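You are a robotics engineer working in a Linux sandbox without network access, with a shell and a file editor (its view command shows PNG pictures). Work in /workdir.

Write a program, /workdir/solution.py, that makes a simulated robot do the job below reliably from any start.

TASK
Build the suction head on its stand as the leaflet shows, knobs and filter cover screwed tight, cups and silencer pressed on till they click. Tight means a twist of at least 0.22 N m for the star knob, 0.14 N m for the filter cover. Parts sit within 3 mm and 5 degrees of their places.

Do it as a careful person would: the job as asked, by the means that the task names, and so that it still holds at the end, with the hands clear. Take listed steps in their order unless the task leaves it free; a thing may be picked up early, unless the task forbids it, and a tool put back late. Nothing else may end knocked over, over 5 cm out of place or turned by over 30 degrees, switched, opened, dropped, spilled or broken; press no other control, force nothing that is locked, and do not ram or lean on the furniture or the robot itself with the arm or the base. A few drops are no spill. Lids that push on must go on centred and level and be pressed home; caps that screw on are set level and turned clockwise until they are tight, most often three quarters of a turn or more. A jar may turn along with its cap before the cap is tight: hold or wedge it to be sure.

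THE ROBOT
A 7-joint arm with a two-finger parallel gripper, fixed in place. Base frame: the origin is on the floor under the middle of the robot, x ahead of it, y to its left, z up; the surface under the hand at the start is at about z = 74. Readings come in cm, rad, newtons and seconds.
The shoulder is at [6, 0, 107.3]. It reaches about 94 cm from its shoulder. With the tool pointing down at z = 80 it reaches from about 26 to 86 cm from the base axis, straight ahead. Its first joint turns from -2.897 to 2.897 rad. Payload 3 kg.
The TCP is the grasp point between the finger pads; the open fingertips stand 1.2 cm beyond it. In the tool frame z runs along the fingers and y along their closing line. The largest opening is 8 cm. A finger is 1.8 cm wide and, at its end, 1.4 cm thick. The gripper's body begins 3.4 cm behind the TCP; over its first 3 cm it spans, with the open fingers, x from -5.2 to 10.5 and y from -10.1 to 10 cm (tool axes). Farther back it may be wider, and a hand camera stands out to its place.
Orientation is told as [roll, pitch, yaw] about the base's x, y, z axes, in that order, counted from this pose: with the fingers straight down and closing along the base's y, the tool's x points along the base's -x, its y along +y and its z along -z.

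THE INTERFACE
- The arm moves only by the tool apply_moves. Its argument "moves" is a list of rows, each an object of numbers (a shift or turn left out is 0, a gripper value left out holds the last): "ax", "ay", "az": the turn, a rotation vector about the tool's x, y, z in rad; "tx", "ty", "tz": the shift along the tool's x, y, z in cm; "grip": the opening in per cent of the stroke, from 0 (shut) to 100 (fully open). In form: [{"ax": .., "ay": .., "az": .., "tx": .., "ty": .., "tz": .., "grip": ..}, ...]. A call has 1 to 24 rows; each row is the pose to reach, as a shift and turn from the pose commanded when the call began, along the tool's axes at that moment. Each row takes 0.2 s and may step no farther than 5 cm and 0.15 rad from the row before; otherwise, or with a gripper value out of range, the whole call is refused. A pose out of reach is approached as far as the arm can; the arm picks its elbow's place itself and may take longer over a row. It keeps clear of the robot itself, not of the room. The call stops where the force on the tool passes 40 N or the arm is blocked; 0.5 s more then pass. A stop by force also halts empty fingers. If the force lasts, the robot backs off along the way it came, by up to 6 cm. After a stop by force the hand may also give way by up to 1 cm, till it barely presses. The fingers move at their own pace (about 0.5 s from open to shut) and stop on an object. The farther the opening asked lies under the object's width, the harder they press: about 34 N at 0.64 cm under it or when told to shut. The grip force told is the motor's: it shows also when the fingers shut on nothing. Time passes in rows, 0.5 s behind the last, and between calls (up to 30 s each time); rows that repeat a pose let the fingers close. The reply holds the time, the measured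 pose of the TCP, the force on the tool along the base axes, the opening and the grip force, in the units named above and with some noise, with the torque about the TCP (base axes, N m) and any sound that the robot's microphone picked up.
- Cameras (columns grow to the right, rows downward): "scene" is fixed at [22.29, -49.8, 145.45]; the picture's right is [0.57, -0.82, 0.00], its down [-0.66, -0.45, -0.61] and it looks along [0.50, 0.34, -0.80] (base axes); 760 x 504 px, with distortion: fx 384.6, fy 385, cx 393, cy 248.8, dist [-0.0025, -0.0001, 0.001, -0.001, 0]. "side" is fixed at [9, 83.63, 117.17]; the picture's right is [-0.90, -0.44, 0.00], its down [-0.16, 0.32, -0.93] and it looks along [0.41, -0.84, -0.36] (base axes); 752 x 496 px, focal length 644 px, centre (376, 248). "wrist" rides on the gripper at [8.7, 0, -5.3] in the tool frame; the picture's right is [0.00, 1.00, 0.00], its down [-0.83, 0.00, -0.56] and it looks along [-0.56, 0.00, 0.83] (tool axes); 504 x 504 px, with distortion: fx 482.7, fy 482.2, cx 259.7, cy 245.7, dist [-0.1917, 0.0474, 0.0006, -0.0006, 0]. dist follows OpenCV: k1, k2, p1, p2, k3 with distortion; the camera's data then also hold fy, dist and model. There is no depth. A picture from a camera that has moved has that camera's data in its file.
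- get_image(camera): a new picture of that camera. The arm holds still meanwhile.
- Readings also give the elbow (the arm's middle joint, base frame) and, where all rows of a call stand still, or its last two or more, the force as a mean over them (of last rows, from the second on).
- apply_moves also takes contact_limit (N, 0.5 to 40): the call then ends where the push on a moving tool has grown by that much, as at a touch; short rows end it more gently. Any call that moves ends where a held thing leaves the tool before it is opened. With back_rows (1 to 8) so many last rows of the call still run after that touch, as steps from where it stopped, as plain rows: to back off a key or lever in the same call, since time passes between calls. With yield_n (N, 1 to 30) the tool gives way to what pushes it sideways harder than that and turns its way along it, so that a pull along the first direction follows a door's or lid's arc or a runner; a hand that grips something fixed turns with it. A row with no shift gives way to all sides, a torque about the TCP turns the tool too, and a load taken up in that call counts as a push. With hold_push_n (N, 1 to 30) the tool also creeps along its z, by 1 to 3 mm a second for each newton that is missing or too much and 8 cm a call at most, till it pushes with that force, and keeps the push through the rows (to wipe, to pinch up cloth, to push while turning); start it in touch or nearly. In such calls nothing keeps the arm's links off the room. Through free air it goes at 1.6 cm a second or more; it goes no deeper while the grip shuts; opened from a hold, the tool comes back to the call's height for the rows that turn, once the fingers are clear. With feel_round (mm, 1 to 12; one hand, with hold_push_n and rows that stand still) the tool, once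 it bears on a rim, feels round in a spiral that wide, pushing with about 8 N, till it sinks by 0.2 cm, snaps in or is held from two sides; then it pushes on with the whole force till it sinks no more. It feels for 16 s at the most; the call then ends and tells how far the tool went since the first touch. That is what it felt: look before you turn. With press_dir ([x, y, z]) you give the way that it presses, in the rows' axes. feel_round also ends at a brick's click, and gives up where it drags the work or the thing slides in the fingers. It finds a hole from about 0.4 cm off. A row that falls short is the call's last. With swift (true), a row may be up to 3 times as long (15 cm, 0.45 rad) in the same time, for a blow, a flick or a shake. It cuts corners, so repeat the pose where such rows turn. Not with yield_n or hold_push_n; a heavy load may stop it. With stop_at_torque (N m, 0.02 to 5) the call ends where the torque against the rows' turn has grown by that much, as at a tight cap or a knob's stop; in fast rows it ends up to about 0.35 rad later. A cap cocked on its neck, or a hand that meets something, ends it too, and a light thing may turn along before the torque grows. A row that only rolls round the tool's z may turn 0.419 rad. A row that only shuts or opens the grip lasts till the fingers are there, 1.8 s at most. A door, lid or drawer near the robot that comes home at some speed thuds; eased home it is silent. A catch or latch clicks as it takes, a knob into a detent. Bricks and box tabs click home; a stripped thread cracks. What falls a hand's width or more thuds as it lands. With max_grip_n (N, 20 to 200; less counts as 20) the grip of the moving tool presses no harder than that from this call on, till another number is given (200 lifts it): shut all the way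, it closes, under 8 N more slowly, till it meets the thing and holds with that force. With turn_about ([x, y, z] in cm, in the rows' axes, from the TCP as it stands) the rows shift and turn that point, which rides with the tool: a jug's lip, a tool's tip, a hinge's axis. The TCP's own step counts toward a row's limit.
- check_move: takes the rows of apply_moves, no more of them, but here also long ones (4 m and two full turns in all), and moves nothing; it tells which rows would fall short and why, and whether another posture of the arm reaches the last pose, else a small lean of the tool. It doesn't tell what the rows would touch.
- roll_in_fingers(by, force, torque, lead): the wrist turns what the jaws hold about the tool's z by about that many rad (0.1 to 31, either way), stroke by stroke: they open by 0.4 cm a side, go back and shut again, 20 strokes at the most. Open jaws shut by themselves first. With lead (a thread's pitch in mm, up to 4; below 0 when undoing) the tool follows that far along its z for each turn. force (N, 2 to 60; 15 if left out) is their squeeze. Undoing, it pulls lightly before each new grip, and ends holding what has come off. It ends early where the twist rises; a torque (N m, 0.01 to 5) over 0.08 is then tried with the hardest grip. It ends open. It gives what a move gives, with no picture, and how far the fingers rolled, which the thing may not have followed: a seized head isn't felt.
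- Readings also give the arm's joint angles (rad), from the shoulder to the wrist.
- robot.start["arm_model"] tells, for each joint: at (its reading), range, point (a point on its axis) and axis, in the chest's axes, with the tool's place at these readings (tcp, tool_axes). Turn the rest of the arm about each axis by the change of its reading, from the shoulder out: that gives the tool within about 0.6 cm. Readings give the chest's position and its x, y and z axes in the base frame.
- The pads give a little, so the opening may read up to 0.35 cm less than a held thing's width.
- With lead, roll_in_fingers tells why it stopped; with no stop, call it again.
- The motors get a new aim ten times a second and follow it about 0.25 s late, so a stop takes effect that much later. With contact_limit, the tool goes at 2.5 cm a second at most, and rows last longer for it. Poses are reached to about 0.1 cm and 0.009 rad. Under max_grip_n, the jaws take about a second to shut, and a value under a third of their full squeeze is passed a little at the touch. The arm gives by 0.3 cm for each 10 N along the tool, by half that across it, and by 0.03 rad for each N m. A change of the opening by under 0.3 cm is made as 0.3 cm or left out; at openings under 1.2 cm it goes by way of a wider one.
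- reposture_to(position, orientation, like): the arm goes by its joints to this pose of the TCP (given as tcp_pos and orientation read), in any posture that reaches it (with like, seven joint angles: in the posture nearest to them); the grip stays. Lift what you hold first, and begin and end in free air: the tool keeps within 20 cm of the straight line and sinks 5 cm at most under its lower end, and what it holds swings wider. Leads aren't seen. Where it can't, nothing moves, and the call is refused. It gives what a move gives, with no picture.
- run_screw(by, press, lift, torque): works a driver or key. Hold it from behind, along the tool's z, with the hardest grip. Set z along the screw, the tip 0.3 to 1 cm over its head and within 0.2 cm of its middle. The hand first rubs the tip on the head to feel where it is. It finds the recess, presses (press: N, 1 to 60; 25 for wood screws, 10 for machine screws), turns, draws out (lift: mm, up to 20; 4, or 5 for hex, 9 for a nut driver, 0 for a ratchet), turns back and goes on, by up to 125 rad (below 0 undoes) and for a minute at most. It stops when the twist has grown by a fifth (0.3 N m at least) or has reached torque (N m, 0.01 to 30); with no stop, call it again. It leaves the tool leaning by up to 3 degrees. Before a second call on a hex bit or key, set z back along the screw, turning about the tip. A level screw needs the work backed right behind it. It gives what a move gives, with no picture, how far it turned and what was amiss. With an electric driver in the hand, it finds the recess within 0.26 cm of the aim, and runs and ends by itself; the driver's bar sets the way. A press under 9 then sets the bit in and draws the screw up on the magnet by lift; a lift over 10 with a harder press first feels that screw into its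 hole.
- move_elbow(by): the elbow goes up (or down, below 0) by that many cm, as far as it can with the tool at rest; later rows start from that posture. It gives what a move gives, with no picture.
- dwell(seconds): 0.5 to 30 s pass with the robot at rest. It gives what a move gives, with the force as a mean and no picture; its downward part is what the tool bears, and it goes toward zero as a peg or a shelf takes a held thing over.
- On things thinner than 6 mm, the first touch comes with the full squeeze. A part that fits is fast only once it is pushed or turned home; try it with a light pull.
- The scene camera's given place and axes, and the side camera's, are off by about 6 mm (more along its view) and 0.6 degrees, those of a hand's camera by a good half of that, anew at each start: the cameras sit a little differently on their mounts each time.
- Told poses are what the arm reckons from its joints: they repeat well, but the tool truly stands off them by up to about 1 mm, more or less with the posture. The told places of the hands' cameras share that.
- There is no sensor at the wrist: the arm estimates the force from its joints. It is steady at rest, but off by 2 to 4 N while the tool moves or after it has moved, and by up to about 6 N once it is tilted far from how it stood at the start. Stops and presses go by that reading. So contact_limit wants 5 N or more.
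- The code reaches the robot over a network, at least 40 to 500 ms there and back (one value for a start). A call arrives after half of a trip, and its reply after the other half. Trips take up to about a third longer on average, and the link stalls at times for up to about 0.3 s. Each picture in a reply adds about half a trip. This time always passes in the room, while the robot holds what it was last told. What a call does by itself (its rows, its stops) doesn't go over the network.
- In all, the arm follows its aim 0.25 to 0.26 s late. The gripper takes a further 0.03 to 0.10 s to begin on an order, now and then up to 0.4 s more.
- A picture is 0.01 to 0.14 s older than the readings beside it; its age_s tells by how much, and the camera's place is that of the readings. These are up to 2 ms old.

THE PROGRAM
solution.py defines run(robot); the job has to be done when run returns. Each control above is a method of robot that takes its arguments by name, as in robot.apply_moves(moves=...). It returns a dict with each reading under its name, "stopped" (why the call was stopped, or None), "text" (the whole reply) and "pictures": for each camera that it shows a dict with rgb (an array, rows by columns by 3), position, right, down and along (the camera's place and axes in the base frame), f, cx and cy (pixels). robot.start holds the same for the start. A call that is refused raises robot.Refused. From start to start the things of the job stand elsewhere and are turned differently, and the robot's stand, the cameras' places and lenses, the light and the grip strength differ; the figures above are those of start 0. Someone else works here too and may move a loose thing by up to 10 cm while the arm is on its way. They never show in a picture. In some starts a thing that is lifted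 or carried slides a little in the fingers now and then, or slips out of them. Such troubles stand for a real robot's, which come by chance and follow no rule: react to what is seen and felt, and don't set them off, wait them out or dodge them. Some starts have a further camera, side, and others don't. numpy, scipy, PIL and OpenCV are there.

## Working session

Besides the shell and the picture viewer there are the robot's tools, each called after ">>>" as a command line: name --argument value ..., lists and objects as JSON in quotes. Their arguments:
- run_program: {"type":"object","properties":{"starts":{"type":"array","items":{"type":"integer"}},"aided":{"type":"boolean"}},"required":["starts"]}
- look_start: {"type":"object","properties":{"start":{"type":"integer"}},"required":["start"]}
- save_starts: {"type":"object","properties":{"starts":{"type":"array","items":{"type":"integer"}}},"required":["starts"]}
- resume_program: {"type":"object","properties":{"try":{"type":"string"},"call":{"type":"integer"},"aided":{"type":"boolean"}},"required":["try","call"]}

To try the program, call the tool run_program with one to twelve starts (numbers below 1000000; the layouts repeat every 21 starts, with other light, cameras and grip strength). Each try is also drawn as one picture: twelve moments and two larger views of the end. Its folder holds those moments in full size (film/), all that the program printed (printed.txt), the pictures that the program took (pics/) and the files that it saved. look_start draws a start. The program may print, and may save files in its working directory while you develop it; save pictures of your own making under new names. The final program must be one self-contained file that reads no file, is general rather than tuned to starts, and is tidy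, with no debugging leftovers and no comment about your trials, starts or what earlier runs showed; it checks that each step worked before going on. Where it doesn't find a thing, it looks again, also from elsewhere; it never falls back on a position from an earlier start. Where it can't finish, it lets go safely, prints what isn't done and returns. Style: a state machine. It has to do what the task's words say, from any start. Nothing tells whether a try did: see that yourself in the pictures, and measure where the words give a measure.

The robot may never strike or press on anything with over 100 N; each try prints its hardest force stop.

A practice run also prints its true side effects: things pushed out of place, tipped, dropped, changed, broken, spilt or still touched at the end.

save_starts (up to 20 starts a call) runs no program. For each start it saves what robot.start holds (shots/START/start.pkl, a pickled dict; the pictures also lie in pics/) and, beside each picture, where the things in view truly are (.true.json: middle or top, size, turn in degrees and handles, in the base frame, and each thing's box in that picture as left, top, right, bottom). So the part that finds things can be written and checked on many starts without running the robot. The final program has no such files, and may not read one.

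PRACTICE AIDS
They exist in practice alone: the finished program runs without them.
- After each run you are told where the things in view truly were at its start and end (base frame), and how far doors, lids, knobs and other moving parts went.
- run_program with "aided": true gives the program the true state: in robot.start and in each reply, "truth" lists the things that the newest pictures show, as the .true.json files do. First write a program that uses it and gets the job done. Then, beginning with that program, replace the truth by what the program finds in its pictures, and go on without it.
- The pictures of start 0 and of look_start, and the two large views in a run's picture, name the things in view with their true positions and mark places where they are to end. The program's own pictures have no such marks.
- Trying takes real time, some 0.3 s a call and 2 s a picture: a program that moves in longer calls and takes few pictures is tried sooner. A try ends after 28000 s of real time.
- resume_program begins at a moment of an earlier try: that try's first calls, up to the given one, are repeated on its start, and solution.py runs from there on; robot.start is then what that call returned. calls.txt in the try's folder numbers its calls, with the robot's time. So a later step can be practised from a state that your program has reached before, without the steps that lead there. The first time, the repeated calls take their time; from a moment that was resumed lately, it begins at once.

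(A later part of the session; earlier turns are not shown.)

```bash
cd /workdir; cat src/g_job.py
```

```text
# ---------------------------------------------------------------- the job

CRUISE = TALLEST + 3.0          # height of the TCP over the table while the room is not known
THREAD_PITCH = 0.125
STROKE = 4.4                    # rad that the wrist turns a threaded part at a time
MOST_SETBACKS = 8               # for one seat
MOST_MOVES = 30


def carried_along(tool, before, after):
    """The tool pose that keeps to a part when that goes from one pose to another, with no needless twist."""
    R = turn_onto(before.pose.axis, after.pose.axis)
    if before.kind is ARM:
        twist = wrap(bearing(after.pose.inv.R @ R @ before.pose.R[:, 0]), np.pi)
        R = turn(-twist * after.pose.axis) @ R
    return tool.turned_about(before.middle, R).shifted(after.middle - before.middle)


class Job:
    """The state machine. Each state does one step, checks it, and returns the next state."""

    def __init__(self, robot):
        self.robot = robot
        self.arm = Arm(robot)
        self.planner = Planner(self.arm)
        self.seats = seats_in_order()
        self.mount, self.white = Pose(), None
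        self.stand = self.bench = self.strategy = None
        self.views = []
        self.move = self.held = self.way_out = self.tool = None
        self.setbacks, self.moves = collections.Counter(), collections.Counter()
        self.surveys = self.tries = self.misses = 0
        self.rescued = False

    def run(self):
        state = self.find_stand
        while state:
            try:
                state = state()
            except Exception as trouble:
                print(f"Setback in {state.__name__}: {trouble}")
                if state == self.give_up:
                    break
                self.setbacks[self.seat] += 1
                state = self.recover if self.setbacks[self.seat] < MOST_SETBACKS else self.give_up
        undone = [seat.kind.name for seat in self.seats if not seat.done]
        print("Not done: " + ", ".join(undone) if undone else "The suction head is built.")

    # ------------------------------------------------------------ means that the states share

    @property
    def seat(self):
        return next((seat for seat in self.seats if not seat.done), None)

    @property
    def loaded(self):
        """Whether the part that was taken is still between the fingers in any way."""
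        return bool(self.held) and self.arm.width > 0.2

    @property
    def holding(self):
        """Whether it is held as it should be."""
        return self.loaded and self.held.kind.fills(self.arm.width)

    def room(self):
        return self.bench.room() if self.bench else Room(TABLE_HEIGHT)

    def picture(self):
        picture = self.robot.get_image(camera="wrist")["pictures"]["wrist"]
        return View(picture, self.mount, self.white, Thing(fingers(round(self.arm.width, 1)), self.arm.pose))

    def travel(self, goal, opening=None):
        """Goes to goal through free air, and sets the fingers on the way."""
        way = self.planner.route(self.room(), goal, max(self.arm.width, opening or 0.0), self.held)
        if way is None:
            raise Setback("there is no clear way")
        self.way_out = None
        arrived = self.arm.follow(way, opening)
        if self.held and not self.holding:
            raise Setback(f"the {self.held.kind.name} has slipped out")
        if not arrived:
            raise Setback(f"the arm fell short ({self.arm.stopped})")

    def look(self, target, distance, swing=0.0, lean=0.3, lowest=CRUISE):
        """Adds a view of target; swing turns the camera off the direction from the robot's shoulder."""
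        room, yaw = self.room(), bearing(target - self.planner.kinematics.shoulder) + swing
        goal = self.planner.viewpoint(room, target, distance, yaw, lean, room.level + lowest)
        if goal and self.planner.route(room, goal, FULL_OPENING):
            self.travel(goal, FULL_OPENING)
            self.views.append(self.picture())

    def rise(self):
        self.arm.shift(UP * max(0.0, TABLE_HEIGHT + CRUISE - self.arm.pose.p[2]))

    def withdraw(self):
        if self.way_out:
            self.arm.line(Pose(self.arm.aim.R, self.way_out.p), 1.5)
        self.way_out = None

    def let_go(self):
        self.arm.grip(loose_opening(self.held.kind))
        self.held = None

    def blockers(self, *left_out):
        return [thing for thing in [self.stand, *self.bench.fitted, *self.bench.loose] if thing not in left_out]

    def seen_at(self, seat, height, views):
        """How much the views look like a seat's part at that height, however it is turned."""
        part, shifts = self.bench.seated(seat, height), flat(lattice(0.15, 0.05))
        views, blockers = best_views(views, part.middle, 4), self.blockers(seat.part, self.bench.carrier(seat))
        yaws = np.arange(0.0, seat.kind.period, 0.12) if seat.kind is KNOB else [0.0]
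        return max(slid(part.at(part.pose @ Pose(turn_z(yaw))), views, shifts, blockers)[0] for yaw in yaws)

    def sighted(self, seat, views):
        """The same for the part at any stage of being fastened."""
        return max(self.seen_at(seat, height, views) for height in {seat.rest, seat.home})

    def accept(self, seat, views):
        """Notes that a seat's part has come to rest in it."""
        part = self.bench.seated(seat, seat.rest)
        seat.part = relocated(part, best_views(views, part.middle, 4), 0.3)[1] if seat.kind is ARM else part
        seat.done = not seat.fastened

    def over_seat(self, seat, height, opening):
        """The clearest tool pose that points straight down at that height over a seat."""
        top, room = self.bench.seated(seat, height).pose.p, self.room()
        tools = [Pose(tool_axes(bearing(self.stand.pose.R[:, 0]) + yaw), top) for yaw in np.arange(4) * np.pi / 2]
        options = [(self.planner.awkwardness(tool), [(tool.back(0.5), opening, None)], tool) for tool in tools]
        for tool in self.planner.workable(room, options):
            return tool
        raise Setback(f"the hand can't get at the {seat.kind.name}")

    # ------------------------------------------------------------ states: finding things

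    def find_stand(self):
        self.rise()
        cameras = [name for name in self.robot.start["pictures"] if name != "wrist"]
        guesses = [stand_guess(View(self.robot.get_image(camera=name)["pictures"][name])) for name in cameras]
        spots = [pose.p for score, pose in sorted(guesses, key=first, reverse=True) if score > 0.3]
        spots += [reach * heading(angle) + TABLE_HEIGHT * UP for reach in (58, 42, 72) for angle in (0.7, 0.3, -0.1, 1.1, -0.5, -0.9)]
        for spot in spots:
            self.views = []
            self.look(spot + 5.0 * UP, 36.0)
            for score, pose in map(stand_guess, self.views):
                if score > 0.36:
                    self.stand = Thing(STAND, pose)
                    return self.survey
        raise Setback("the stand is nowhere to be seen")

    def survey(self):
        """Looks the table over from above, a little differently each time."""
        self.views, shift = [], 4.0 * np.sin(2.4 * self.surveys)
        for row, x in enumerate((-13.0, 3.0, 19.0)):
            for y in np.linspace(-48.0, 48.0, 6)[::(-1) ** row]:
                self.look(self.stand.pose([x + 0.5 * shift, y + shift, 0.0]), 40.0, swing=0.12 * shift)
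        self.surveys += 1
        if len(self.views) < 6:
            raise Setback("the table can't be looked over")
        if self.bench is None:
            self.adjust(0.4)
            self.bench = Bench(self.stand, self.views, self.seats)
        return self.circle_stand

    def adjust(self, height_spread):
        near = [view for view in self.views if view.shows(self.stand.pose([[0.0, 0.0, BEAM_TOP]]))[0]]
        if len(near) < 2:
            raise Setback("too few views show the stand")
        self.stand, self.mount = calibrate(self.stand, near, height_spread)
        self.white = table_colour(self.stand, near)
        for view in self.views:
            view.pose, view.photo = view.told @ self.mount, Photo(view.photo.rgb, self.white)

    def circle_stand(self):
        facing = bearing(self.stand.pose.R[:, 0]) - bearing(self.stand.pose.p - self.planner.kinematics.shoulder)
        for x, z, swing, lean in ((0, 5, -1.2, 0.45), (-3, 3, 0.0, -0.2), (0, 5, 1.2, 0.15), (0, 5, 2.2, 0.6), (3, 3, np.pi, -0.1)):
            self.look(self.stand.pose([x, 0.0, z]), 28.0, facing + swing, lean, lowest=16.0)
        return self.study if self.strategy else self.touch_stand

    def touch_stand(self):
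        """Feels how high the beam is, which pins down the camera's place on the hand as well."""
        self.adjust(0.4)
        tools = [Pose(self.stand.pose.R @ tool_axes(yaw), self.stand.pose([0.0, 5.6, BEAM_TOP + FINGERTIP]))
                 for yaw in (np.pi / 2, -np.pi / 2)]
        tool = min(tools, key=self.planner.awkwardness)
        self.travel(tool.back(5.0), 0.0)
        self.way_out = self.arm.aim
        if self.arm.creep(tool, UP, (2.5, 1.0, -1.0), np.zeros(3), 6.0):
            raise Setback("the beam is not where it seemed to be")
        self.stand = self.stand.shifted(UP * (self.arm.pose.p[2] - tool.p[2]))
        self.withdraw()
        self.adjust(0.01)
        self.bench = Bench(self.stand, self.views, self.seats)
        self.strategy = Strategy(self.planner, self.bench)
        return self.study

    def study(self):
        """Finds the parts in the views, with a closer look at those that are in doubt."""
        seat = self.seat
        sighted = self.sighted(seat, self.views) if seat and self.moves[seat] else 0.0
        if seat and sighted < 0.2:
            seat.part, seat.turned = None, 0.0
        self.bench.study(self.views)
        doubts = self.bench.doubts[:8]
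        for spot, swing in itertools.product(sorted(doubts, key=bearing), (-0.8, 0.8)):
            self.look(spot, 22.0, swing, lean=0.1, lowest=10.0)
        if doubts:
            self.bench.study(self.views)
        if sighted > LEAST_LIKENESS and not seat.part and self.bench.lacks(seat.kind):
            self.accept(seat, self.views)
        self.views, self.rescued = [], False
        return self.choose

    # ------------------------------------------------------------ states: moving a part

    def choose(self):
        seat = self.seat
        if seat is None:
            return self.inspect
        self.moves[seat] += 1
        if self.moves[seat] > MOST_MOVES:
            return self.give_up
        self.planner.whim = 0.6 * self.setbacks[seat]
        if seat.part:
            return self.screw if seat.twist else self.press
        self.move = None if self.rescued else self.strategy.rescue()
        self.rescued = self.move is None
        self.move = self.move or self.strategy.toward(seat)
        if self.move is None:
            raise Setback(f"no {seat.kind.name} is in sight and within reach")
        return self.approach

    def approach(self):
        """Comes close to the part and looks whether it is still there."""
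        grip = self.move.grip
        self.travel(grip.standoff, grip.opening)
        view, blockers = self.picture(), self.blockers(self.move.part)
        if view.shows(grip.part.edges(view.pose.p)[0], blockers).mean() > 0.35:
            score, part = relocated(grip.part, [view], 0.7, blockers)
            if score < LEAST_LIKENESS:
                raise Setback(f"the {part.kind.name} is not where it was")
            self.move.grip = replace(grip, part=part, tool=carried_along(grip.tool, grip.part, part))
        return self.reach_in

    def reach_in(self):
        grip = self.move.grip
        self.way_out = grip.standoff
        self.arm.line(self.way_out)
        self.arm.creep(grip.tool, grip.out, (3.5, 1.5, 0.0), np.zeros(3), 7.0)
        if gap(self.arm.pose, grip.tool) > 0.5:
            raise Setback(f"the fingers met something on the way to the {grip.part.kind.name}")
        return self.drag if isinstance(grip, Drag) else self.grasp

    def drag(self):
        """Bears lightly on a part and draws it along the table."""
        arm = self.arm
        bearing_down = dict(hold_push_n=5.0, press_dir=list(-UP @ arm.aim.R))
        clear = arm.follow([arm.aim] * 8, **bearing_down) and arm.shift(self.move.grip.pull, 0.35, **bearing_down)
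        arm.shift(0.5 * UP)
        self.way_out = arm.aim.shifted(STANDOFF * self.move.grip.out)
        if not clear:
            raise Setback(f"the {self.move.part.kind.name} has stuck")
        self.withdraw()
        return self.survey

    def grasp(self):
        grip = self.move.grip
        self.arm.grip(0.0)
        self.held = centred(grip.part.placed(self.arm.pose.inv))
        if not self.holding:
            self.held = None
            self.arm.grip(grip.opening)
            raise Setback(f"the fingers did not get the {grip.part.kind.name} right")
        self.bench.loose.remove(self.move.part)
        self.arm.shift(0.15 * UP)
        self.withdraw()
        if not self.holding:
            raise Setback(f"the {self.held.kind.name} has slipped out")
        return self.carry if self.move.seat else self.park

    def look_at_load(self, view):
        """Finds out how the part sits in the fingers by now."""
        score, self.held = in_hand(self.held, self.arm.pose, view)
        if score < 0.1:
            raise Setback(f"the {self.held.kind.name} sits badly in the fingers")

    def park(self):
        """Sets the held part down on the table."""
        move = self.move
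        spot = move.grip.held.placed(move.down).middle * [1, 1, 0] + self.bench.level * UP
        tool = setting_down(self.held, move.down.R, spot)
        self.travel(tool.shifted(HOVER * UP))
        self.arm.creep(tool, UP, (1.2, -0.4), np.zeros(3), 5.0)
        if not self.holding:
            raise Setback(f"the {self.held.kind.name} has slipped out")
        part = settled(self.held.placed(self.arm.pose), move.tilt, self.bench.level)
        self.let_go()
        self.way_out = self.arm.aim.back(STANDOFF)
        self.withdraw()
        view = self.picture()
        score, part = relocated(part, [view], 2.5)
        if score < LEAST_LIKENESS:
            raise Setback(f"the {part.kind.name} did not stay as it was set down")
        self.bench.loose.append(part if move.tilt % 180 else right_way_round(part, [view]))
        return self.choose

    def carry(self):
        seat = self.move.seat
        rise = seat.entry - seat.rest + HOVER
        tool = self.planner.fitting(self.room(), self.held, self.bench.seated(seat, seat.rest).pose, rise)
        if tool is None:
            raise Setback(f"the {seat.kind.name} can't be fitted as it is held")
        self.travel(tool.shifted(rise * UP))
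        self.tries = self.misses = 0
        return self.align

    def align(self):
        """Brings the held part right over its seat, by a picture that shows both; after a miss it aims a little aside."""
        seat, view = self.move.seat, self.picture()
        self.look_at_load(view)
        load = self.held.placed(self.arm.pose)
        carrier = self.bench.carrier(seat)
        loose = carrier.shape is ARM.shape
        carrier = fit(carrier, [view], [0.1, 0.1, 0.005, 1e-4, 1e-4, 0.04 if loose else 1e-4],
                      (10, 5, 3, 2) if loose else (5, 3, 2), self.blockers(carrier) + [load])
        if seat.carrier:
            seat.carrier.part = carrier
        aside = 0.05 * self.misses * heading(2.4 * self.misses)
        target = Part(seat.kind, carrier.pose @ Pose(p=aside + [seat.x, seat.y, seat.rest]))
        self.tool = carried_along(self.arm.pose, load, target)
        self.way_out = self.tool.shifted((seat.entry - seat.rest + HOVER) * UP)
        self.tries += 1
        if self.tries > 8 or abs(lean_on(self.held)) > MOST_FITTING_LEAN + 0.15:
            raise Setback(f"the {seat.kind.name} does not go on as it is held")
        far = gap(self.arm.pose, self.way_out) > 1.0
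        self.arm.line(self.way_out, 1.5)
        return self.align if far else self.insert

    def insert(self):
        """Lowers the part into its seat. A cross arm that meets something swivels in the fingers, so it is looked at."""
        seat, arm = self.move.seat, self.arm
        depth, target = seat.entry - seat.rest, self.tool(self.held.pose.p)

        def height():
            return (arm.pose(self.held.pose.p) - target)[2]

        arm.heard, allowed = "", 0.45 if seat.kind is ARM else min(0.5 * depth, 0.3)
        arm.creep(self.tool, UP, (depth + 1.5, depth + 0.8, depth + 0.25, -0.2), self.held.pose.p, 6.0)
        if self.holding and seat.kind is ARM:
            self.look_at_load(self.picture())
        elif self.holding and height() > allowed:
            arm.follow([arm.aim] * 3, hold_push_n=8.0, feel_round=4.0, press_dir=list(-UP @ arm.aim.R))
            if height() > allowed:
                arm.shift(-height() * UP, 0.15, contact_limit=8.0)
        if not self.holding:
            raise Setback(f"the {seat.kind.name} has slipped out")
        if height() > allowed:
            self.misses += 1
            self.withdraw()
            return self.align
        return self.release

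    def release(self):
        """Lets go of the part and looks whether it sits in its place."""
        seat = self.move.seat
        self.let_go()
        self.withdraw()
        views = [self.picture()]
        if self.seen_at(seat, seat.rest, views) < 0.3:
            raise Setback(f"the {seat.kind.name} is not in its place")
        self.accept(seat, views)
        if seat.clicks and "snap" in self.arm.heard:
            self.finish(seat)
        return self.choose

    # ------------------------------------------------------------ states: fastening

    def finish(self, seat):
        seat.part, seat.done = self.bench.seated(seat, seat.home), True

    def screw(self):
        """Turns a part clockwise until two strokes have found it tight; a second go begins by loosening it."""
        seat, arm = self.seat, self.arm
        opening = loose_opening(seat.kind)
        top = self.bench.seated(seat, seat.rest).pose([0.0, 0.0, seat.kind.hold + 0.2])
        start = Pose(tool_axes(bearing(top - self.planner.kinematics.shoulder) + 3.05), top)
        self.travel(start.back(4.5), opening)
        self.way_out, idle, tight = arm.aim, [], 0
        for loosen in [seat.turned > 0] + [False] * 24:
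            tool = start.back(-min(seat.turned * THREAD_PITCH / (2 * np.pi), seat.rest - seat.home))
            idle.append(arm.moment[2])
            arm.aim = arm.pose
            if not arm.line(tool, 0.5, contact_limit=8.0):
                raise Setback(f"the fingers met something at the {seat.kind.name}")
            idle.append(arm.moment[2])
            if loosen:
                arm.roll(tool, 0.0, STROKE)
                arm.grip(0.0)
                arm.roll(tool, STROKE, 0.0)
            arm.grip(0.0)
            if not seat.kind.fills(arm.width):
                arm.grip(opening)
                raise Setback(f"the {seat.kind.name} is not in its place")
            free = arm.roll(tool, 0.0, STROKE, 0.2, hold_push_n=4.0, stop_at_torque=seat.twist + 0.1)
            tight = 0 if free else tight + self.tighten(np.mean(idle) + seat.twist)
            arm.grip(opening)
            idle.append(arm.moment[2])
            stroke = (bearing(tool.R[:, 1]) - bearing(arm.pose.R[:, 1]) + 0.5) % (2 * np.pi) - 0.5
            seat.turned += stroke - STROKE * loosen
            if tight == 2:
                return self.check_screw
            arm.roll(tool, stroke, 0.0)
        raise Setback(f"the {seat.kind.name} does not get tight")

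    def tighten(self, reading):
        """Turns on in small steps; tells whether the torque has grown well past that reading."""
        twists, most = [], -np.inf
        while len(twists) < 16 and most < reading + 0.22:
            self.arm.follow([self.arm.aim @ Pose(turn_z(0.035))] * 2)
            twists.append(self.arm.moment[2])
            most = max(most, np.mean(twists[-4:])) if len(twists) >= 4 else most
        return most > reading + 0.12

    def check_screw(self):
        """Makes sure that the part has gone down its thread, rather than jammed on it."""
        seat = self.seat
        self.withdraw()
        if seat.turned / (2 * np.pi) < 0.7 * (seat.rest - seat.home) / THREAD_PITCH:
            views = [self.picture()]
            if self.seen_at(seat, seat.home, views) < self.seen_at(seat, seat.rest, views):
                raise Setback(f"the {seat.kind.name} has jammed")
        self.finish(seat)
        return self.choose

    def press(self):
        """Presses a part on with the shut fingertips until it clicks, or is felt to be home already."""
        seat = self.seat
        tool = self.over_seat(seat, seat.rest + seat.kind.shape.corners[:, 2].max() + FINGERTIP, 0.0)
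        self.travel(tool.back(2.5), 0.0)
        self.way_out, self.arm.heard = self.arm.aim, ""
        for force in (24.0, 33.0):
            if "snap" not in self.arm.heard:
                self.arm.line(tool.back(0.8), 0.5)
                self.arm.creep(tool, UP, (0.4, -2.0), np.zeros(3), force)
        depth = (tool.p - self.arm.pose.p)[2]
        self.withdraw()
        if "snap" not in self.arm.heard and not 0.08 < depth < 0.6:
            raise Setback(f"the {seat.kind.name} did not click")
        self.finish(seat)
        return self.choose

    # ------------------------------------------------------------ states: ending and starting over

    def inspect(self):
        """Looks whether the parts that hold all the others are still in their places."""
        self.views = []
        for swing in (-1.0, 0.0, 1.0):
            self.look(self.stand.pose([0.0, 0.0, 11.0]), 32.0, swing, lean=0.0, lowest=24.0)
        for seat in self.seats:
            if seat.fastened and self.views and self.seen_at(seat, seat.home, self.views) < 0.2:
                seat.done = False
                raise Setback(f"the {seat.kind.name} is no longer in its place")
        return None

    def recover(self):
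        """Backs away, puts back what it holds, and has a fresh look."""
        self.withdraw()
        self.unwind()
        if self.loaded:
            self.put_back()
        self.held = None
        return self.survey if self.stand else self.find_stand

    def unwind(self):
        """Rises and takes an easy posture, if the arm has come into another one."""
        if np.abs(self.planner.postures([self.arm.pose])[0] - self.arm.joints).max() > 1.2:
            self.rise()
            yaw = bearing(self.arm.pose.p)
            home = Pose(tool_axes(yaw), 50.0 * heading(yaw) + (TABLE_HEIGHT + CRUISE + 10.0) * UP)
            self.arm.reposture(home, self.planner.postures([home])[0][0])

    def put_back(self):
        """Sets the held part down where it was taken."""
        grip = self.move.grip
        self.travel(grip.standoff)
        self.way_out = self.arm.aim
        self.arm.creep(grip.tool, grip.out, (3.5, 1.5, 0.0), np.zeros(3), 5.0)
        self.let_go()
        self.withdraw()

    def give_up(self):
        """Leaves the hand empty and clear of everything."""
        self.withdraw()
        if self.loaded:
            try:
                self.put_back()
            except Setback:
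                self.way_out = self.arm.aim
                self.arm.shift((self.bench.level - self.arm.aim.p[2]) * UP, 0.5, contact_limit=5.0)
                self.let_go()
                self.withdraw()
        return None


def run(robot):
    Job(robot).run()
```

```bash
cd /workdir; cat src/e_arm.py src/b_kin.py src/c_models.py; cat dev/harness.py
```

```text
# ---------------------------------------------------------------- moving the arm

class Setback(Exception):
    """A step did not go as planned; the job goes on from a fresh look."""


def between(start, end, step=4.5, swing=0.14):
    """Poses on the straight way from start (left out) to end, so many cm and rad apart at most."""
    rotvec = rotvec_of(end.R @ start.R.T)
    count = int(max(np.linalg.norm(end.p - start.p) / step, np.linalg.norm(rotvec) / swing)) + 1
    return [start.nudged(np.append(end.p - start.p, rotvec) * (i + 1) / count) for i in range(count)]


def gap(a, b):
    """How far two poses lie apart, with 0.1 rad counted as 1 cm."""
    return np.linalg.norm(a.p - b.p) + 10 * np.linalg.norm(rotvec_of(a.R @ b.R.T))


class Arm:
    """The robot's controls in terms of poses, with the latest readings."""

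    ROWS = 24

    def __init__(self, robot):
        self.robot, self.heard = robot, ""
        self.take(robot.start)
        self.aim = self.pose

    def take(self, reply):
        self.pose = Pose(Rotation.from_euler("xyz", reply["orientation"]).as_matrix() @ TOOL_DOWN, reply["tcp_pos"])
        self.joints = np.array(reply["joint angles"])
        self.width = reply["width"]
        self.force, self.moment = np.array(reply["ft_force"]), np.array(reply["moment"])
        self.stopped = reply["stopped"]
        self.heard += " ".join(line for line in reply["text"].splitlines() if line.startswith("heard"))

    def rows(self, poses):
        steps = [self.aim.inv @ pose for pose in poses]
        return [dict(zip(("tx", "ty", "tz", "ax", "ay", "az"), map(float, [*step.p, *rotvec_of(step.R)])))
                for step in steps]

    def follow(self, poses, opening=None, **options):
        """Passes through the poses; tells whether it got to the last without a stop."""
        for start in range(0, len(poses), self.ROWS):
            batch = poses[start:start + self.ROWS]
            rows = self.rows(batch)
            if opening is not None:
                rows = [dict(row, grip=float(np.clip(100 * opening / FULL_OPENING, 0, 100))) for row in rows]
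            self.take(self.robot.apply_moves(moves=rows, **options))
            strayed = gap(self.pose, batch[-1]) > 1.5
            if self.stopped or strayed:
                self.aim = self.pose
                return False
            self.aim = batch[-1]
            if "hold_push_n" in options:
                self.aim = self.aim.shifted((self.pose.p - self.aim.p) * UP)
        return True

    def line(self, pose, step=4.5, opening=None, **options):
        return self.follow(between(self.aim, pose, step), opening, **options)

    def shift(self, shift, step=4.5, **options):
        return self.line(self.aim.shifted(shift), step, **options)

    def roll(self, tool, start, end, step=0.35, **options):
        """Turns about the axis of a tool pose, from one angle to another."""
        angles = np.linspace(start, end, int(abs(end - start) / step) + 2)
        return self.follow([tool @ Pose(turn_z(angle)) for angle in angles], **options)

    def reposture(self, pose, joints):
        orientation = Rotation.from_matrix(pose.R @ TOOL_DOWN).as_euler("xyz")
        self.take(self.robot.reposture_to(position=pose.p.tolist(), orientation=orientation.tolist(), like=joints.tolist()))
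        self.aim = self.pose

    def grip(self, opening):
        self.follow([self.aim], opening)

    def creep(self, goal, way, stages, point, limit):
        """Feels its way to goal, through stages that lie so many cm from it along way; tells whether it met nothing.

        At each stage it makes up for how far a point that rides with the tool has strayed from its line."""
        bias = np.zeros(3)
        for distance in stages:
            stage = goal.shifted(distance * way)
            step = 0.5 if distance > 1.5 + stages[-2] else 0.15
            if not self.line(stage.shifted(bias), step, contact_limit=limit):
                return False
            error = stage(point) - self.pose(point)
            bias += error - way * (error @ way)
        return True
# ---------------------------------------------------------------- arm model

def tool_axes(yaw, lean=0.0):
    """Tool axes with the camera facing along yaw; a positive lean lifts the camera and tips the fingers toward it."""
    return turn_z(yaw) @ turn([0.0, lean, 0.0]) @ TOOL_DOWN


def yaw_and_lean(R):
    yaw = bearing(np.cross(R[:, 1], UP))
    return yaw, np.arctan2(-R[:, 2] @ heading(yaw), -R[2, 2])


class Kinematics:
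    """Forward and inverse kinematics for many poses at once."""

    MARGIN = 0.04

    def __init__(self, start):
        model = start["arm_model"]
        chest = Pose(np.array(start["chest axes"]).T, start["chest position"])
        self.at = np.array(model["at"])
        self.low, self.high = np.array(model["range"]).T
        self.points = chest(model["point"])
        self.axes = unit(np.array(model["axis"]) @ chest.R.T)
        self.tool = chest @ Pose(Rotation.from_matrix(np.array(model["tool_axes"]).T).as_matrix(), model["tcp"])
        self.shoulder = self.points[0]
        self.cross = np.cross(np.eye(3), self.axes[:, None])

    def forward(self, q):
        """Tool axes and position, and each joint's point and axis."""
        R, p = np.tile(np.eye(3), (len(q), 1, 1)), np.zeros((len(q), 3))
        points, axes = [], []
        for angle, point, axis, K in zip((q - self.at).T, self.points, self.axes, self.cross):
            points.append(R @ point + p)
            axes.append(R @ axis)
            R = R @ (np.eye(3) + np.sin(angle)[:, None, None] * K + (1 - np.cos(angle))[:, None, None] * (K @ K))
            p = points[-1] - R @ point
        return R @ self.tool.R, R @ self.tool.p + p, np.stack(points, 1), np.stack(axes, 1)

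    def easy_posture(self, R, p, twist=0.0):
        """Elbow up, the arm in one upright plane with the tool, the forearm twisted by so much."""
        q = np.tile([0.0, 0.3, 0.0, 1.9, twist, 0.9, 0.0], (len(p), 1))
        wrist = p - 20.0 * R[:, :, 2] - self.shoulder
        q[:, 0] = np.arctan2(wrist[:, 1], wrist[:, 0])
        yaw = np.arctan2(-R[:, 0, 1], R[:, 1, 1])
        middle = (self.low[6] + self.high[6]) / 2
        q[:, 6] = wrap(q[:, 0] - yaw - twist - middle) + middle
        return q

    def solve(self, R, p, q):
        """Joint angles for these tool poses, sought from q, and which of the poses are reached."""
        for _ in range(40):
            R_now, p_now, points, axes = self.forward(q)
            error = np.hstack([(p - p_now) / 30.0, Rotation.from_matrix(R @ R_now.transpose(0, 2, 1)).as_rotvec()])
            if np.abs(error).max() < 1e-4:
                break
            J = np.concatenate([np.cross(axes, p_now[:, None] - points) / 30.0, axes], 2)
            room = np.minimum(q - self.low, self.high - q) - self.MARGIN
            free = J * np.clip((room - 0.06) / 0.3, 0.03, 1.0)[:, :, None]
            step = free @ np.linalg.solve(J.transpose(0, 2, 1) @ free + 1e-3 * np.eye(6), error[:, :, None])
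            step = step[:, :, 0] / np.maximum(np.abs(step).max(1) / 0.4, 1.0)
            q = np.clip(q + step, self.low + self.MARGIN, self.high - self.MARGIN)
        return q, np.abs(error).max(1) < 2e-3
# ---------------------------------------------------------------- the things of the job

TABLE_HEIGHT = 74.0
TALLEST = 30.0
STUDS = (-9.5, 9.5)
PLUNGERS = (-6.5, 6.5)
PORT, SPIGOT = -3.5, 2.5
BEAM_TOP = 7.0
BOARD_TOP = 1.0

STAND = Shape(
    Box((-5.5, -7.0, 0.0), (5.5, 7.0, BOARD_TOP)),
    rod(2.6, 0.9, 4.0, outlined=False),
    rod(3.2, 3.7, 4.6, outlined=False),
    *[rod(0.62, 0.9, 1.55, x, y, outlined=False) for x in (-4.2, 4.2) for y in (-5.7, 5.7)],
    Box((-2.4, -12.2, 4.5), (2.4, 12.2, BEAM_TOP)),
    *[Box((-2.4, y + side * 1.72, 6.6), (2.4, y + side * 2.3, 7.67)) for y in STUDS for side in (-1, 1)],
    *[rod(0.4, 6.6, 9.32, 0.0, y) for y in STUDS],
    rod(1.2, 6.6, 8.67, 0.0, PORT, bore=0.78),
    rod(1.5, 6.6, 7.79, 0.0, SPIGOT),
    rod(0.5, 7.4, 9.1, 0.0, SPIGOT))
TRAYS = (
    Shape(Box((-12.65, -10.0, 0.0), (12.65, 10.0, BOARD_TOP)),
          *[rod(r, 0.9, 1.7, x, y) for x in (-9.5, -3.15, 3.2, 9.55) for y, r in ((6.6, 0.32), (-0.3, 0.47), (-6.7, 0.47))]),
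    Shape(Box((-10.65, -6.5, 0.0), (10.65, 6.5, BOARD_TOP)), rod(1.15, 0.9, 2.0, 7.55, 3.35, bore=0.75),
          *[rod(0.4, 0.9, 1.7, x, y) for x, y in ((7.6, -3.5), (0.1, 3.3), (-7.45, 3.3), (-7.45, -3.55))]))
LEAFLET = Shape(Box((0.0, -21.15, 0.0), (0.1, 21.15, 30.9)))
LEAFLET_LEAN = turn([0.0, np.pi / 6, 0.0])


@dataclass(eq=False)
class Kind:
    """A kind of part. Its frame has the origin in the middle of its foot and z up, as it sits in the finished head."""

    name: str
    shape: Shape
    tint: str
    tilts: tuple                # degrees from upright at which it rests on a table
    band: tuple                 # the heights between which the pads may take it
    hold: float                 # the best height for the TCP
    width: float
    give: float = 0.45          # how much narrower it may read in the grip
    tinted: Shape = None        # the portion that has the tint, if not all of it
    posts: tuple = (0.0,)       # the places along x at which it can be taken
    period: float = 0.0         # the turn after which it looks the same; 0 if it is round
    two_way: bool = False       # either end may point up
    propped: tuple = ()         # tilts at which it can lean on a board's edge

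    def fills(self, opening):
        return self.width - self.give < opening < self.width + 0.2


def turned(*section):
    return Shape(Lathe(section))


BAR = Box((-8.2, -1.5, 0.0), (8.2, 1.5, 1.0))
PLUNGER = [(0, 0.9), (0.95, 0.9), (0.95, 1.55), (0.5, 1.55), (0.5, 5.2), (0.38, 5.2), (0.38, 6.15), (0, 6.15)]
EJECTOR = Kind("ejector", turned((0, 0), (0.7, 0), (0.7, 1.55), (1.1, 1.55), (1.1, 3.35), (0.4, 3.35), (0.4, 4.17), (0, 4.17)),
               "golden", (0, 90), (1.55, 3.35), 3.15, 2.2, propped=(70, 110))
FILTER = Kind("filter element", Shape(rod(1.0, 0, 3.0, bore=0.55)), "pale", (0, 90), (0.0, 3.0), 2.2, 2.0, two_way=True, propped=(68,))
SILENCER = Kind("silencer", turned((0.45, 0), (0.86, 0), (0.86, 0.85), (0.9, 0.85), (0.9, 2.35), (0, 2.35), (0, 1.0), (0.45, 1.0), (0.45, 0)),
                "green", (0, 90, 180), (0.0, 2.35), 1.9, 1.8, propped=(62, 118))
COVER = Kind("filter cover", turned((1.55, 0), (2.0, 0), (2.0, 1.15), (1.84, 1.15), (1.84, 4.25), (0, 4.25), (0, 4.0), (1.55, 4.0), (1.55, 0)),
             "smoky", (0, 93, 180), (1.2, 4.25), 3.4, 3.9, give=0.6, tinted=Shape(rod(1.84, 2.0, 4.25)))
ARM = Kind("cross arm", Shape(BAR, rod(0.5, 1.0, 1.01), *[Lathe(PLUNGER, x) for x in PLUNGERS]),
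           "blue", (0, 100), (1.8, 5.2), 4.3, 1.0, tinted=Shape(BAR), posts=PLUNGERS, period=np.pi, propped=(22,))
KNOB = Kind("star knob", Shape(rod(0.88, 0, 1.6), Star([(0, 1.6), (1.63, 1.6), (1.63, 2.45), (0, 2.45)])),
            "dark", (0, 65, 180), (1.6, 2.45), 2.6, 3.55, give=0.85, period=np.pi / 3)
SPRING = Kind("spring", turned((0.6, 0), *[(0.73, h) for h in np.linspace(0, 2.6, 17)], (0.6, 2.6), (0.6, 0)),
              "wiry", (0, 90), (0.0, 2.6), 2.1, 1.5, tinted=Shape(rod(0.8, 0, 2.6)), two_way=True, propped=(65,))
COLLAR = Kind("collar", Shape(rod(1.07, 0, 1.0, bore=0.6)), "golden", (0, 90), (0.0, 1.0), 1.35, 2.15, two_way=True, propped=(45,))
CUP = Kind("cup", turned((0, 0), (0.8, 0), (0.8, 1.0), (1.79, 1.5), (1.05, 2.0), (2.0, 2.68), (0.3, 2.68), (0.3, 2.3), (0, 2.3)),
           "orange", (0, 60, 180), (1.3, 2.7), 2.5, 4.0, give=2.0)


class Thing:
    """A shape at a pose."""

    def __init__(self, shape, pose):
        self.shape, self.pose = shape, pose

    @property
    def middle(self):
        return self.pose(self.shape.middle)

    def at(self, pose):
        moved = copy.copy(self)
        moved.pose = pose
        return moved

    def shifted(self, shift):
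        return self.at(self.pose.shifted(shift))

    def placed(self, frame):
        """This thing, given in a frame, in the frame's surroundings."""
        return self.at(frame @ self.pose)

    def distance(self, points):
        return self.shape.distance(self.pose.inv(points))

    def hides(self, points, eye):
        return self.shape.hidden(self.pose.inv(points), self.pose.inv(eye))

    def edges(self, eye):
        points, tangents = self.shape.edges(self.pose.inv(eye))
        return self.pose(points), tangents @ self.pose.R.T

    def skin(self):
        return self.pose(self.shape.skin)

    def off_board(self, points):
        """How far points lie outside the board that this tray or stand has for a foot, as seen from above."""
        over = np.abs(self.pose.inv(points)) - self.shape.solids[0].half
        return np.maximum(over[..., 0], over[..., 1])

    def board_rim(self):
        """Points round the sides of that board, a little under its top."""
        board = self.shape.solids[0]
        points = np.vstack([board.corners, board.lines[0]])
        return self.pose(points[points[:, 2] > BOARD_TOP - 0.01] - 0.3 * UP)


class Part(Thing):
    """One of the parts to be fitted."""

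    def __init__(self, kind, pose):
        super().__init__(kind.shape, pose)
        self.kind = kind

    @property
    def tilt(self):
        tilt = angle_between(self.pose.axis, UP)
        return min(tilt, np.pi - tilt) if self.kind.two_way else tilt

    @property
    def standing(self):
        return abs(self.pose.axis[2]) > 0.99

    def flipped(self):
        return self.at(self.pose @ Pose().turned_about(self.shape.middle, turn([np.pi, 0.0, 0.0])))

    def probes(self, eye):
        return [self.pose(points) for points in (self.kind.tinted or self.shape).probes(self.pose.inv(eye))]


@dataclass(eq=False)
class Seat:
    """The place of a part on the stand, or on the part in another seat."""

    kind: Kind
    carrier: object             # the seat of the part that carries it, or None for the stand
    x: float
    y: float
    entry: float                # the height of its foot where it begins to go on,
    rest: float                 # where it rests when let go,
    home: float                 # and where it ends
    twist: float = 0.0          # N m that it has to be screwed to
    clicks: bool = False
    part: Part = None
    turned: float = 0.0         # rad that the part has been screwed on so far
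    done: bool = False

    @property
    def fastened(self):
        return bool(self.twist) or self.clicks


def seats_in_order():
    """The leaflet's steps."""
    ejector = Seat(EJECTOR, None, 0.0, PORT, 8.67, 7.05, 7.05)
    arms = [Seat(ARM, None, 0.0, y, 9.32, BEAM_TOP, BEAM_TOP) for y in STUDS]
    plungers = list(itertools.product(arms, PLUNGERS))
    return [ejector,
            Seat(FILTER, None, 0.0, SPIGOT, 9.1, 7.8, 7.8),
            Seat(COVER, None, 0.0, SPIGOT, 10.8, 7.43, BEAM_TOP, twist=0.14),
            Seat(SILENCER, ejector, 0.0, 0.0, 4.17, 3.6, 3.35, clicks=True),
            *arms,
            *[Seat(KNOB, None, 0.0, y, 9.32, 8.92, 8.0, twist=0.22) for y in STUDS],
            *[Seat(SPRING, arm, x, 0.0, 6.15, 1.57, 1.57) for arm, x in plungers],
            *[Seat(COLLAR, arm, x, 0.0, 6.15, 4.2, 4.2) for arm, x in plungers],
            *[Seat(CUP, arm, x, 0.0, 6.15, 5.45, 5.2, clicks=True) for arm, x in plungers]]


# ---------------------------------------------------------------- the hand

FULL_OPENING = 8.0
FINGERTIP = 1.2
LENS = np.array([8.7, 0.0, -5.3])
SIGHT_LINE = unit([-0.56, 0.0, 0.83])
HAND_BODY = Shape(
    Box((-2.4, -10.4, -7.0), (2.4, 10.4, -3.1)),
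    Box((-3.4, -10.6, -16.0), (3.4, 10.6, -5.5)),
    Box((-4.8, -4.8, -21.0), (4.8, 4.8, -9.8)),
    Box((-5.5, -2.0, -9.0), (0.0, 2.0, -4.2)),
    Box((7.2, -1.9, -8.8), (11.3, 1.9, -4.6)),
    Box((0.0, -1.0, -11.0), (8.0, 1.0, -6.6)))


@functools.lru_cache(200)
def fingers(opening):
    """The two fingers at that opening, in the tool frame."""
    steps = ((0.9, 1.4, -0.8, FINGERTIP), (1.0, 2.0, -1.9, -0.8), (1.1, 2.7, -3.6, -1.9))
    return Shape(*[Box((-half, side * opening / 2, back), (half, side * (opening / 2 + thick), front))
                   for side in (-1, 1) for half, thick, back, front in steps])
# ---- development harness (never part of the final program)
import time as _time, pickle as _pickle, os as _os, sys as _sys, resource as _res, traceback as _tb
cv2.setNumThreads(1)
np.set_printoptions(precision=2, suppress=True, linewidth=200)
_CFG = dict(resume=None, stop_after=None, most=None)
#CFG#
_G = globals()
_STATIC = {}
for _n in ('STAND', 'LEAFLET', 'EJECTOR', 'FILTER', 'SILENCER', 'COVER', 'ARM', 'KNOB', 'SPRING', 'COLLAR', 'CUP'):
    _STATIC[_n] = _G[_n]
    if hasattr(_G[_n], 'shape'): _STATIC[_n + '.shape'] = _G[_n].shape
_STATIC.update(T0=TRAYS[0], T1=TRAYS[1])
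for _n in ('Pose', 'Thing', 'Part', 'Seat', 'Bench', 'Plan', 'Move', 'Grip', 'Drag', 'View', 'Photo'): _STATIC['c' + _n] = _G[_n]
_IDS = {id(v): k for k, v in _STATIC.items()}
class _P(_pickle.Pickler):
    def persistent_id(self, o): return _IDS.get(id(o))
class _U(_pickle.Unpickler):
    def persistent_load(self, k): return _STATIC[k]
def _dump(o, f):
    with open(f, 'wb') as h: _P(h, 2).dump(o)
def _load(f):
    return _U(open(f, 'rb')).load()
_S = dict(calls=0, clock=0.0, truth=[], log=None, n=0, pic=None)
def _log(*a):
    if _S['log']: print('%4d %6.1f' % (_S['calls'], _S['clock']), *a, file=_S['log'], flush=True)
class _Robot:
    def __init__(self, r): self.r = r; self.start = r.start; self.Refused = r.Refused
    def __getattr__(self, name):
        f = getattr(self.r, name)
        def call(**k):
            _S['calls'] += 1
            rep = f(**k); _S['clock'] = rep.get('clock', _S['clock'])
            if 'truth' in rep: _S['truth'] = rep['truth']
            if name == 'get_image': _S['pic'] = rep['pictures'].get('wrist')
            else:
                opts = {a: b for a, b in k.items() if a not in ('moves', 'press_dir')}
                heard = [l for l in rep['text'].splitlines() if l.startswith('heard')]
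                _log('      .', name[:5], len(k.get('moves', ())), opts or '', np.array(rep['tcp_pos']), 'F', np.array(rep['ft_force']).round(0), 'Mz %.2f w %.2f g %.0f' % (rep['moment'][2], rep['width'], rep['finger_force']), 'q', np.array(rep['joint angles']).round(1), (rep['stopped'] or '').split(';')[0].replace('stopped in ', ''), *heard)
                if 'feel_round' in k: _log('      . feel', rep['text'].split('elbow')[-1].replace('\n', ' | ')[-300:])
            return rep
        return call
def _near(part):
    T = [t for t in _S['truth'] if part.kind.name.split()[-1] in t['name']]
    if not T: return ''
    t = min(T, key=lambda t: np.linalg.norm(part.middle - t['centre']))
    return 'true-est %s tilt %s' % (np.array(t['centre']) - part.middle, t.get('tilt'))
def _show(p): return '%s %s t%.0f' % (p.kind.name, p.middle, np.degrees(angle_between(p.pose.axis, UP)))
def _spy(name, after):
    f = _G[name]
    def g(*a, **k):
        r = f(*a, **k); after(r, *a, **k); return r
    _G[name] = g
def _keep(tag, *o):
    if _S['log']: _dump((o, _S['truth']), '%s_%04d.pk' % (tag, _S['calls']))
def _a1(r, part, views, *a):
    _log('    relocated %.2f' % r[0], _show(r[1]), 'moved', r[1].middle - part.middle, _near(r[1])); _keep('rel', part, views, *a)
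def _a2(r, held, tool, view):
    _log('    in_hand %.2f' % r[0], r[1].kind.name, 'foot', r[1].pose.p, 'change', r[1].pose.p - held.pose.p, rotvec_of(r[1].pose.R @ held.pose.R.T), _near(r[1].placed(tool))); _keep('hand', held, tool, view)
_spy('relocated', _a1); _spy('in_hand', _a2)
_spy('calibrate', lambda r, *a: _log('    calibrate', len(a[1]), r[0].pose.p, 'mount', r[1].p, rotvec_of(r[1].R) * 1000))
_spy('stand_guess', lambda r, *a: _log('    guess %.2f' % r[0], r[1].p))
_seen = Job.seen_at
def _seen2(self, seat, h, view):
    r = _seen(self, seat, h, view); _log('    seen_at', seat.kind.name, h, '%.2f' % r); _keep('seen', self.bench.seated(seat, h), view if len(view) < 2 else None); return r
Job.seen_at = _seen2
_study = Bench.study
def _study2(self, views):
    t = _time.process_time(); _keep('study', self, views) if _CFG.get('keep_study', True) else 0; _study(self, views)
    _log('    study %d views %.0fs trays %d doubts %d' % (len(views), _time.process_time() - t, len(self.trays), len(self.doubts)), len(self.loose), 'of', sum(not s.part for s in self.seats), '; '.join(_show(p) for p in self.loose if p.tilt > .1))
Bench.study = _study2
_FIELDS = [k for k in ('seats mount white stand bench move held way_out tool surveys setbacks tries rescued').split()]
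def _wrap(name):
    f = getattr(Job, name)
    def g(self):
        if name == 'choose':
            _dump({k: v for k, v in vars(self).items() if k not in ('robot', 'arm', 'planner', 'strategy', 'views')}, 'state_%04d.pk' % _S['calls'])
            if _CFG['stop_after'] is not None and sum(s.done for s in self.seats) >= _CFG['stop_after']: return None
        _log(name.upper(), 'cpu %.0f mem %d' % (_time.process_time(), _res.getrusage(0).ru_maxrss / 1000) if name == 'choose' else '')
        try: r = f(self)
        except Exception as e:
            _log('!!!', name, repr(e), '' if isinstance(e, Setback) else _tb.format_exc()); raise
        if name == 'choose' and r == self.approach:
            m = self.move; _log('  >>', _show(m.part), 'to', 'seat' if m.seat else 'DRAG %s' % m.grip.pull if isinstance(m.grip, Drag) else 'table %d' % m.tilt, 'yaw/lean', np.array(yaw_and_lean(m.grip.tool.R)), 'open', m.grip.opening, 'slant %.2f skew %.2f' % (m.grip.slant, m.grip.part.pose.axis @ m.grip.tool.R[:, 1]), 'at', self.stand.pose.inv(m.part.middle))
        if name == 'align':
            s = self.move.seat; _log('    target', self.tool(self.held.pose.p), 'vs stand', self.stand.pose.inv(self.tool(self.held.pose.p)))
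        if name == 'insert' and r == self.release: _log('    foot-target', self.arm.pose(self.held.pose.p) - self.tool(self.held.pose.p))
        return r
    g.__name__ = name; setattr(Job, name, g)
for _n, _f in list(vars(Job).items()):
    if callable(_f) and _f.__code__.co_argcount == 1 and not _f.__code__.co_flags & 4 and _n not in ('run', 'room', 'picture', 'withdraw', 'let_go', 'put_back', 'rise', 'unwind'): _wrap(_n)
def run(robot):
    global MOST_SETBACKS
    _S['log'] = open('log.txt', 'w'); job = Job(_Robot(robot))
    if _CFG['most']: MOST_SETBACKS = _CFG['most']
    if _CFG['resume']:
        f = _CFG['resume']; vars(job).update(_load(f)); job.strategy = Strategy(job.planner, job.bench); _S['calls'] = int(f[-7:-3]); job.find_stand = job.choose
    job.run(); _log('END', sum(s.done for s in job.seats), 'setbacks', sum(job.setbacks.values()), 'turned', [round(s.turned, 1) for s in job.seats if s.twist])
```

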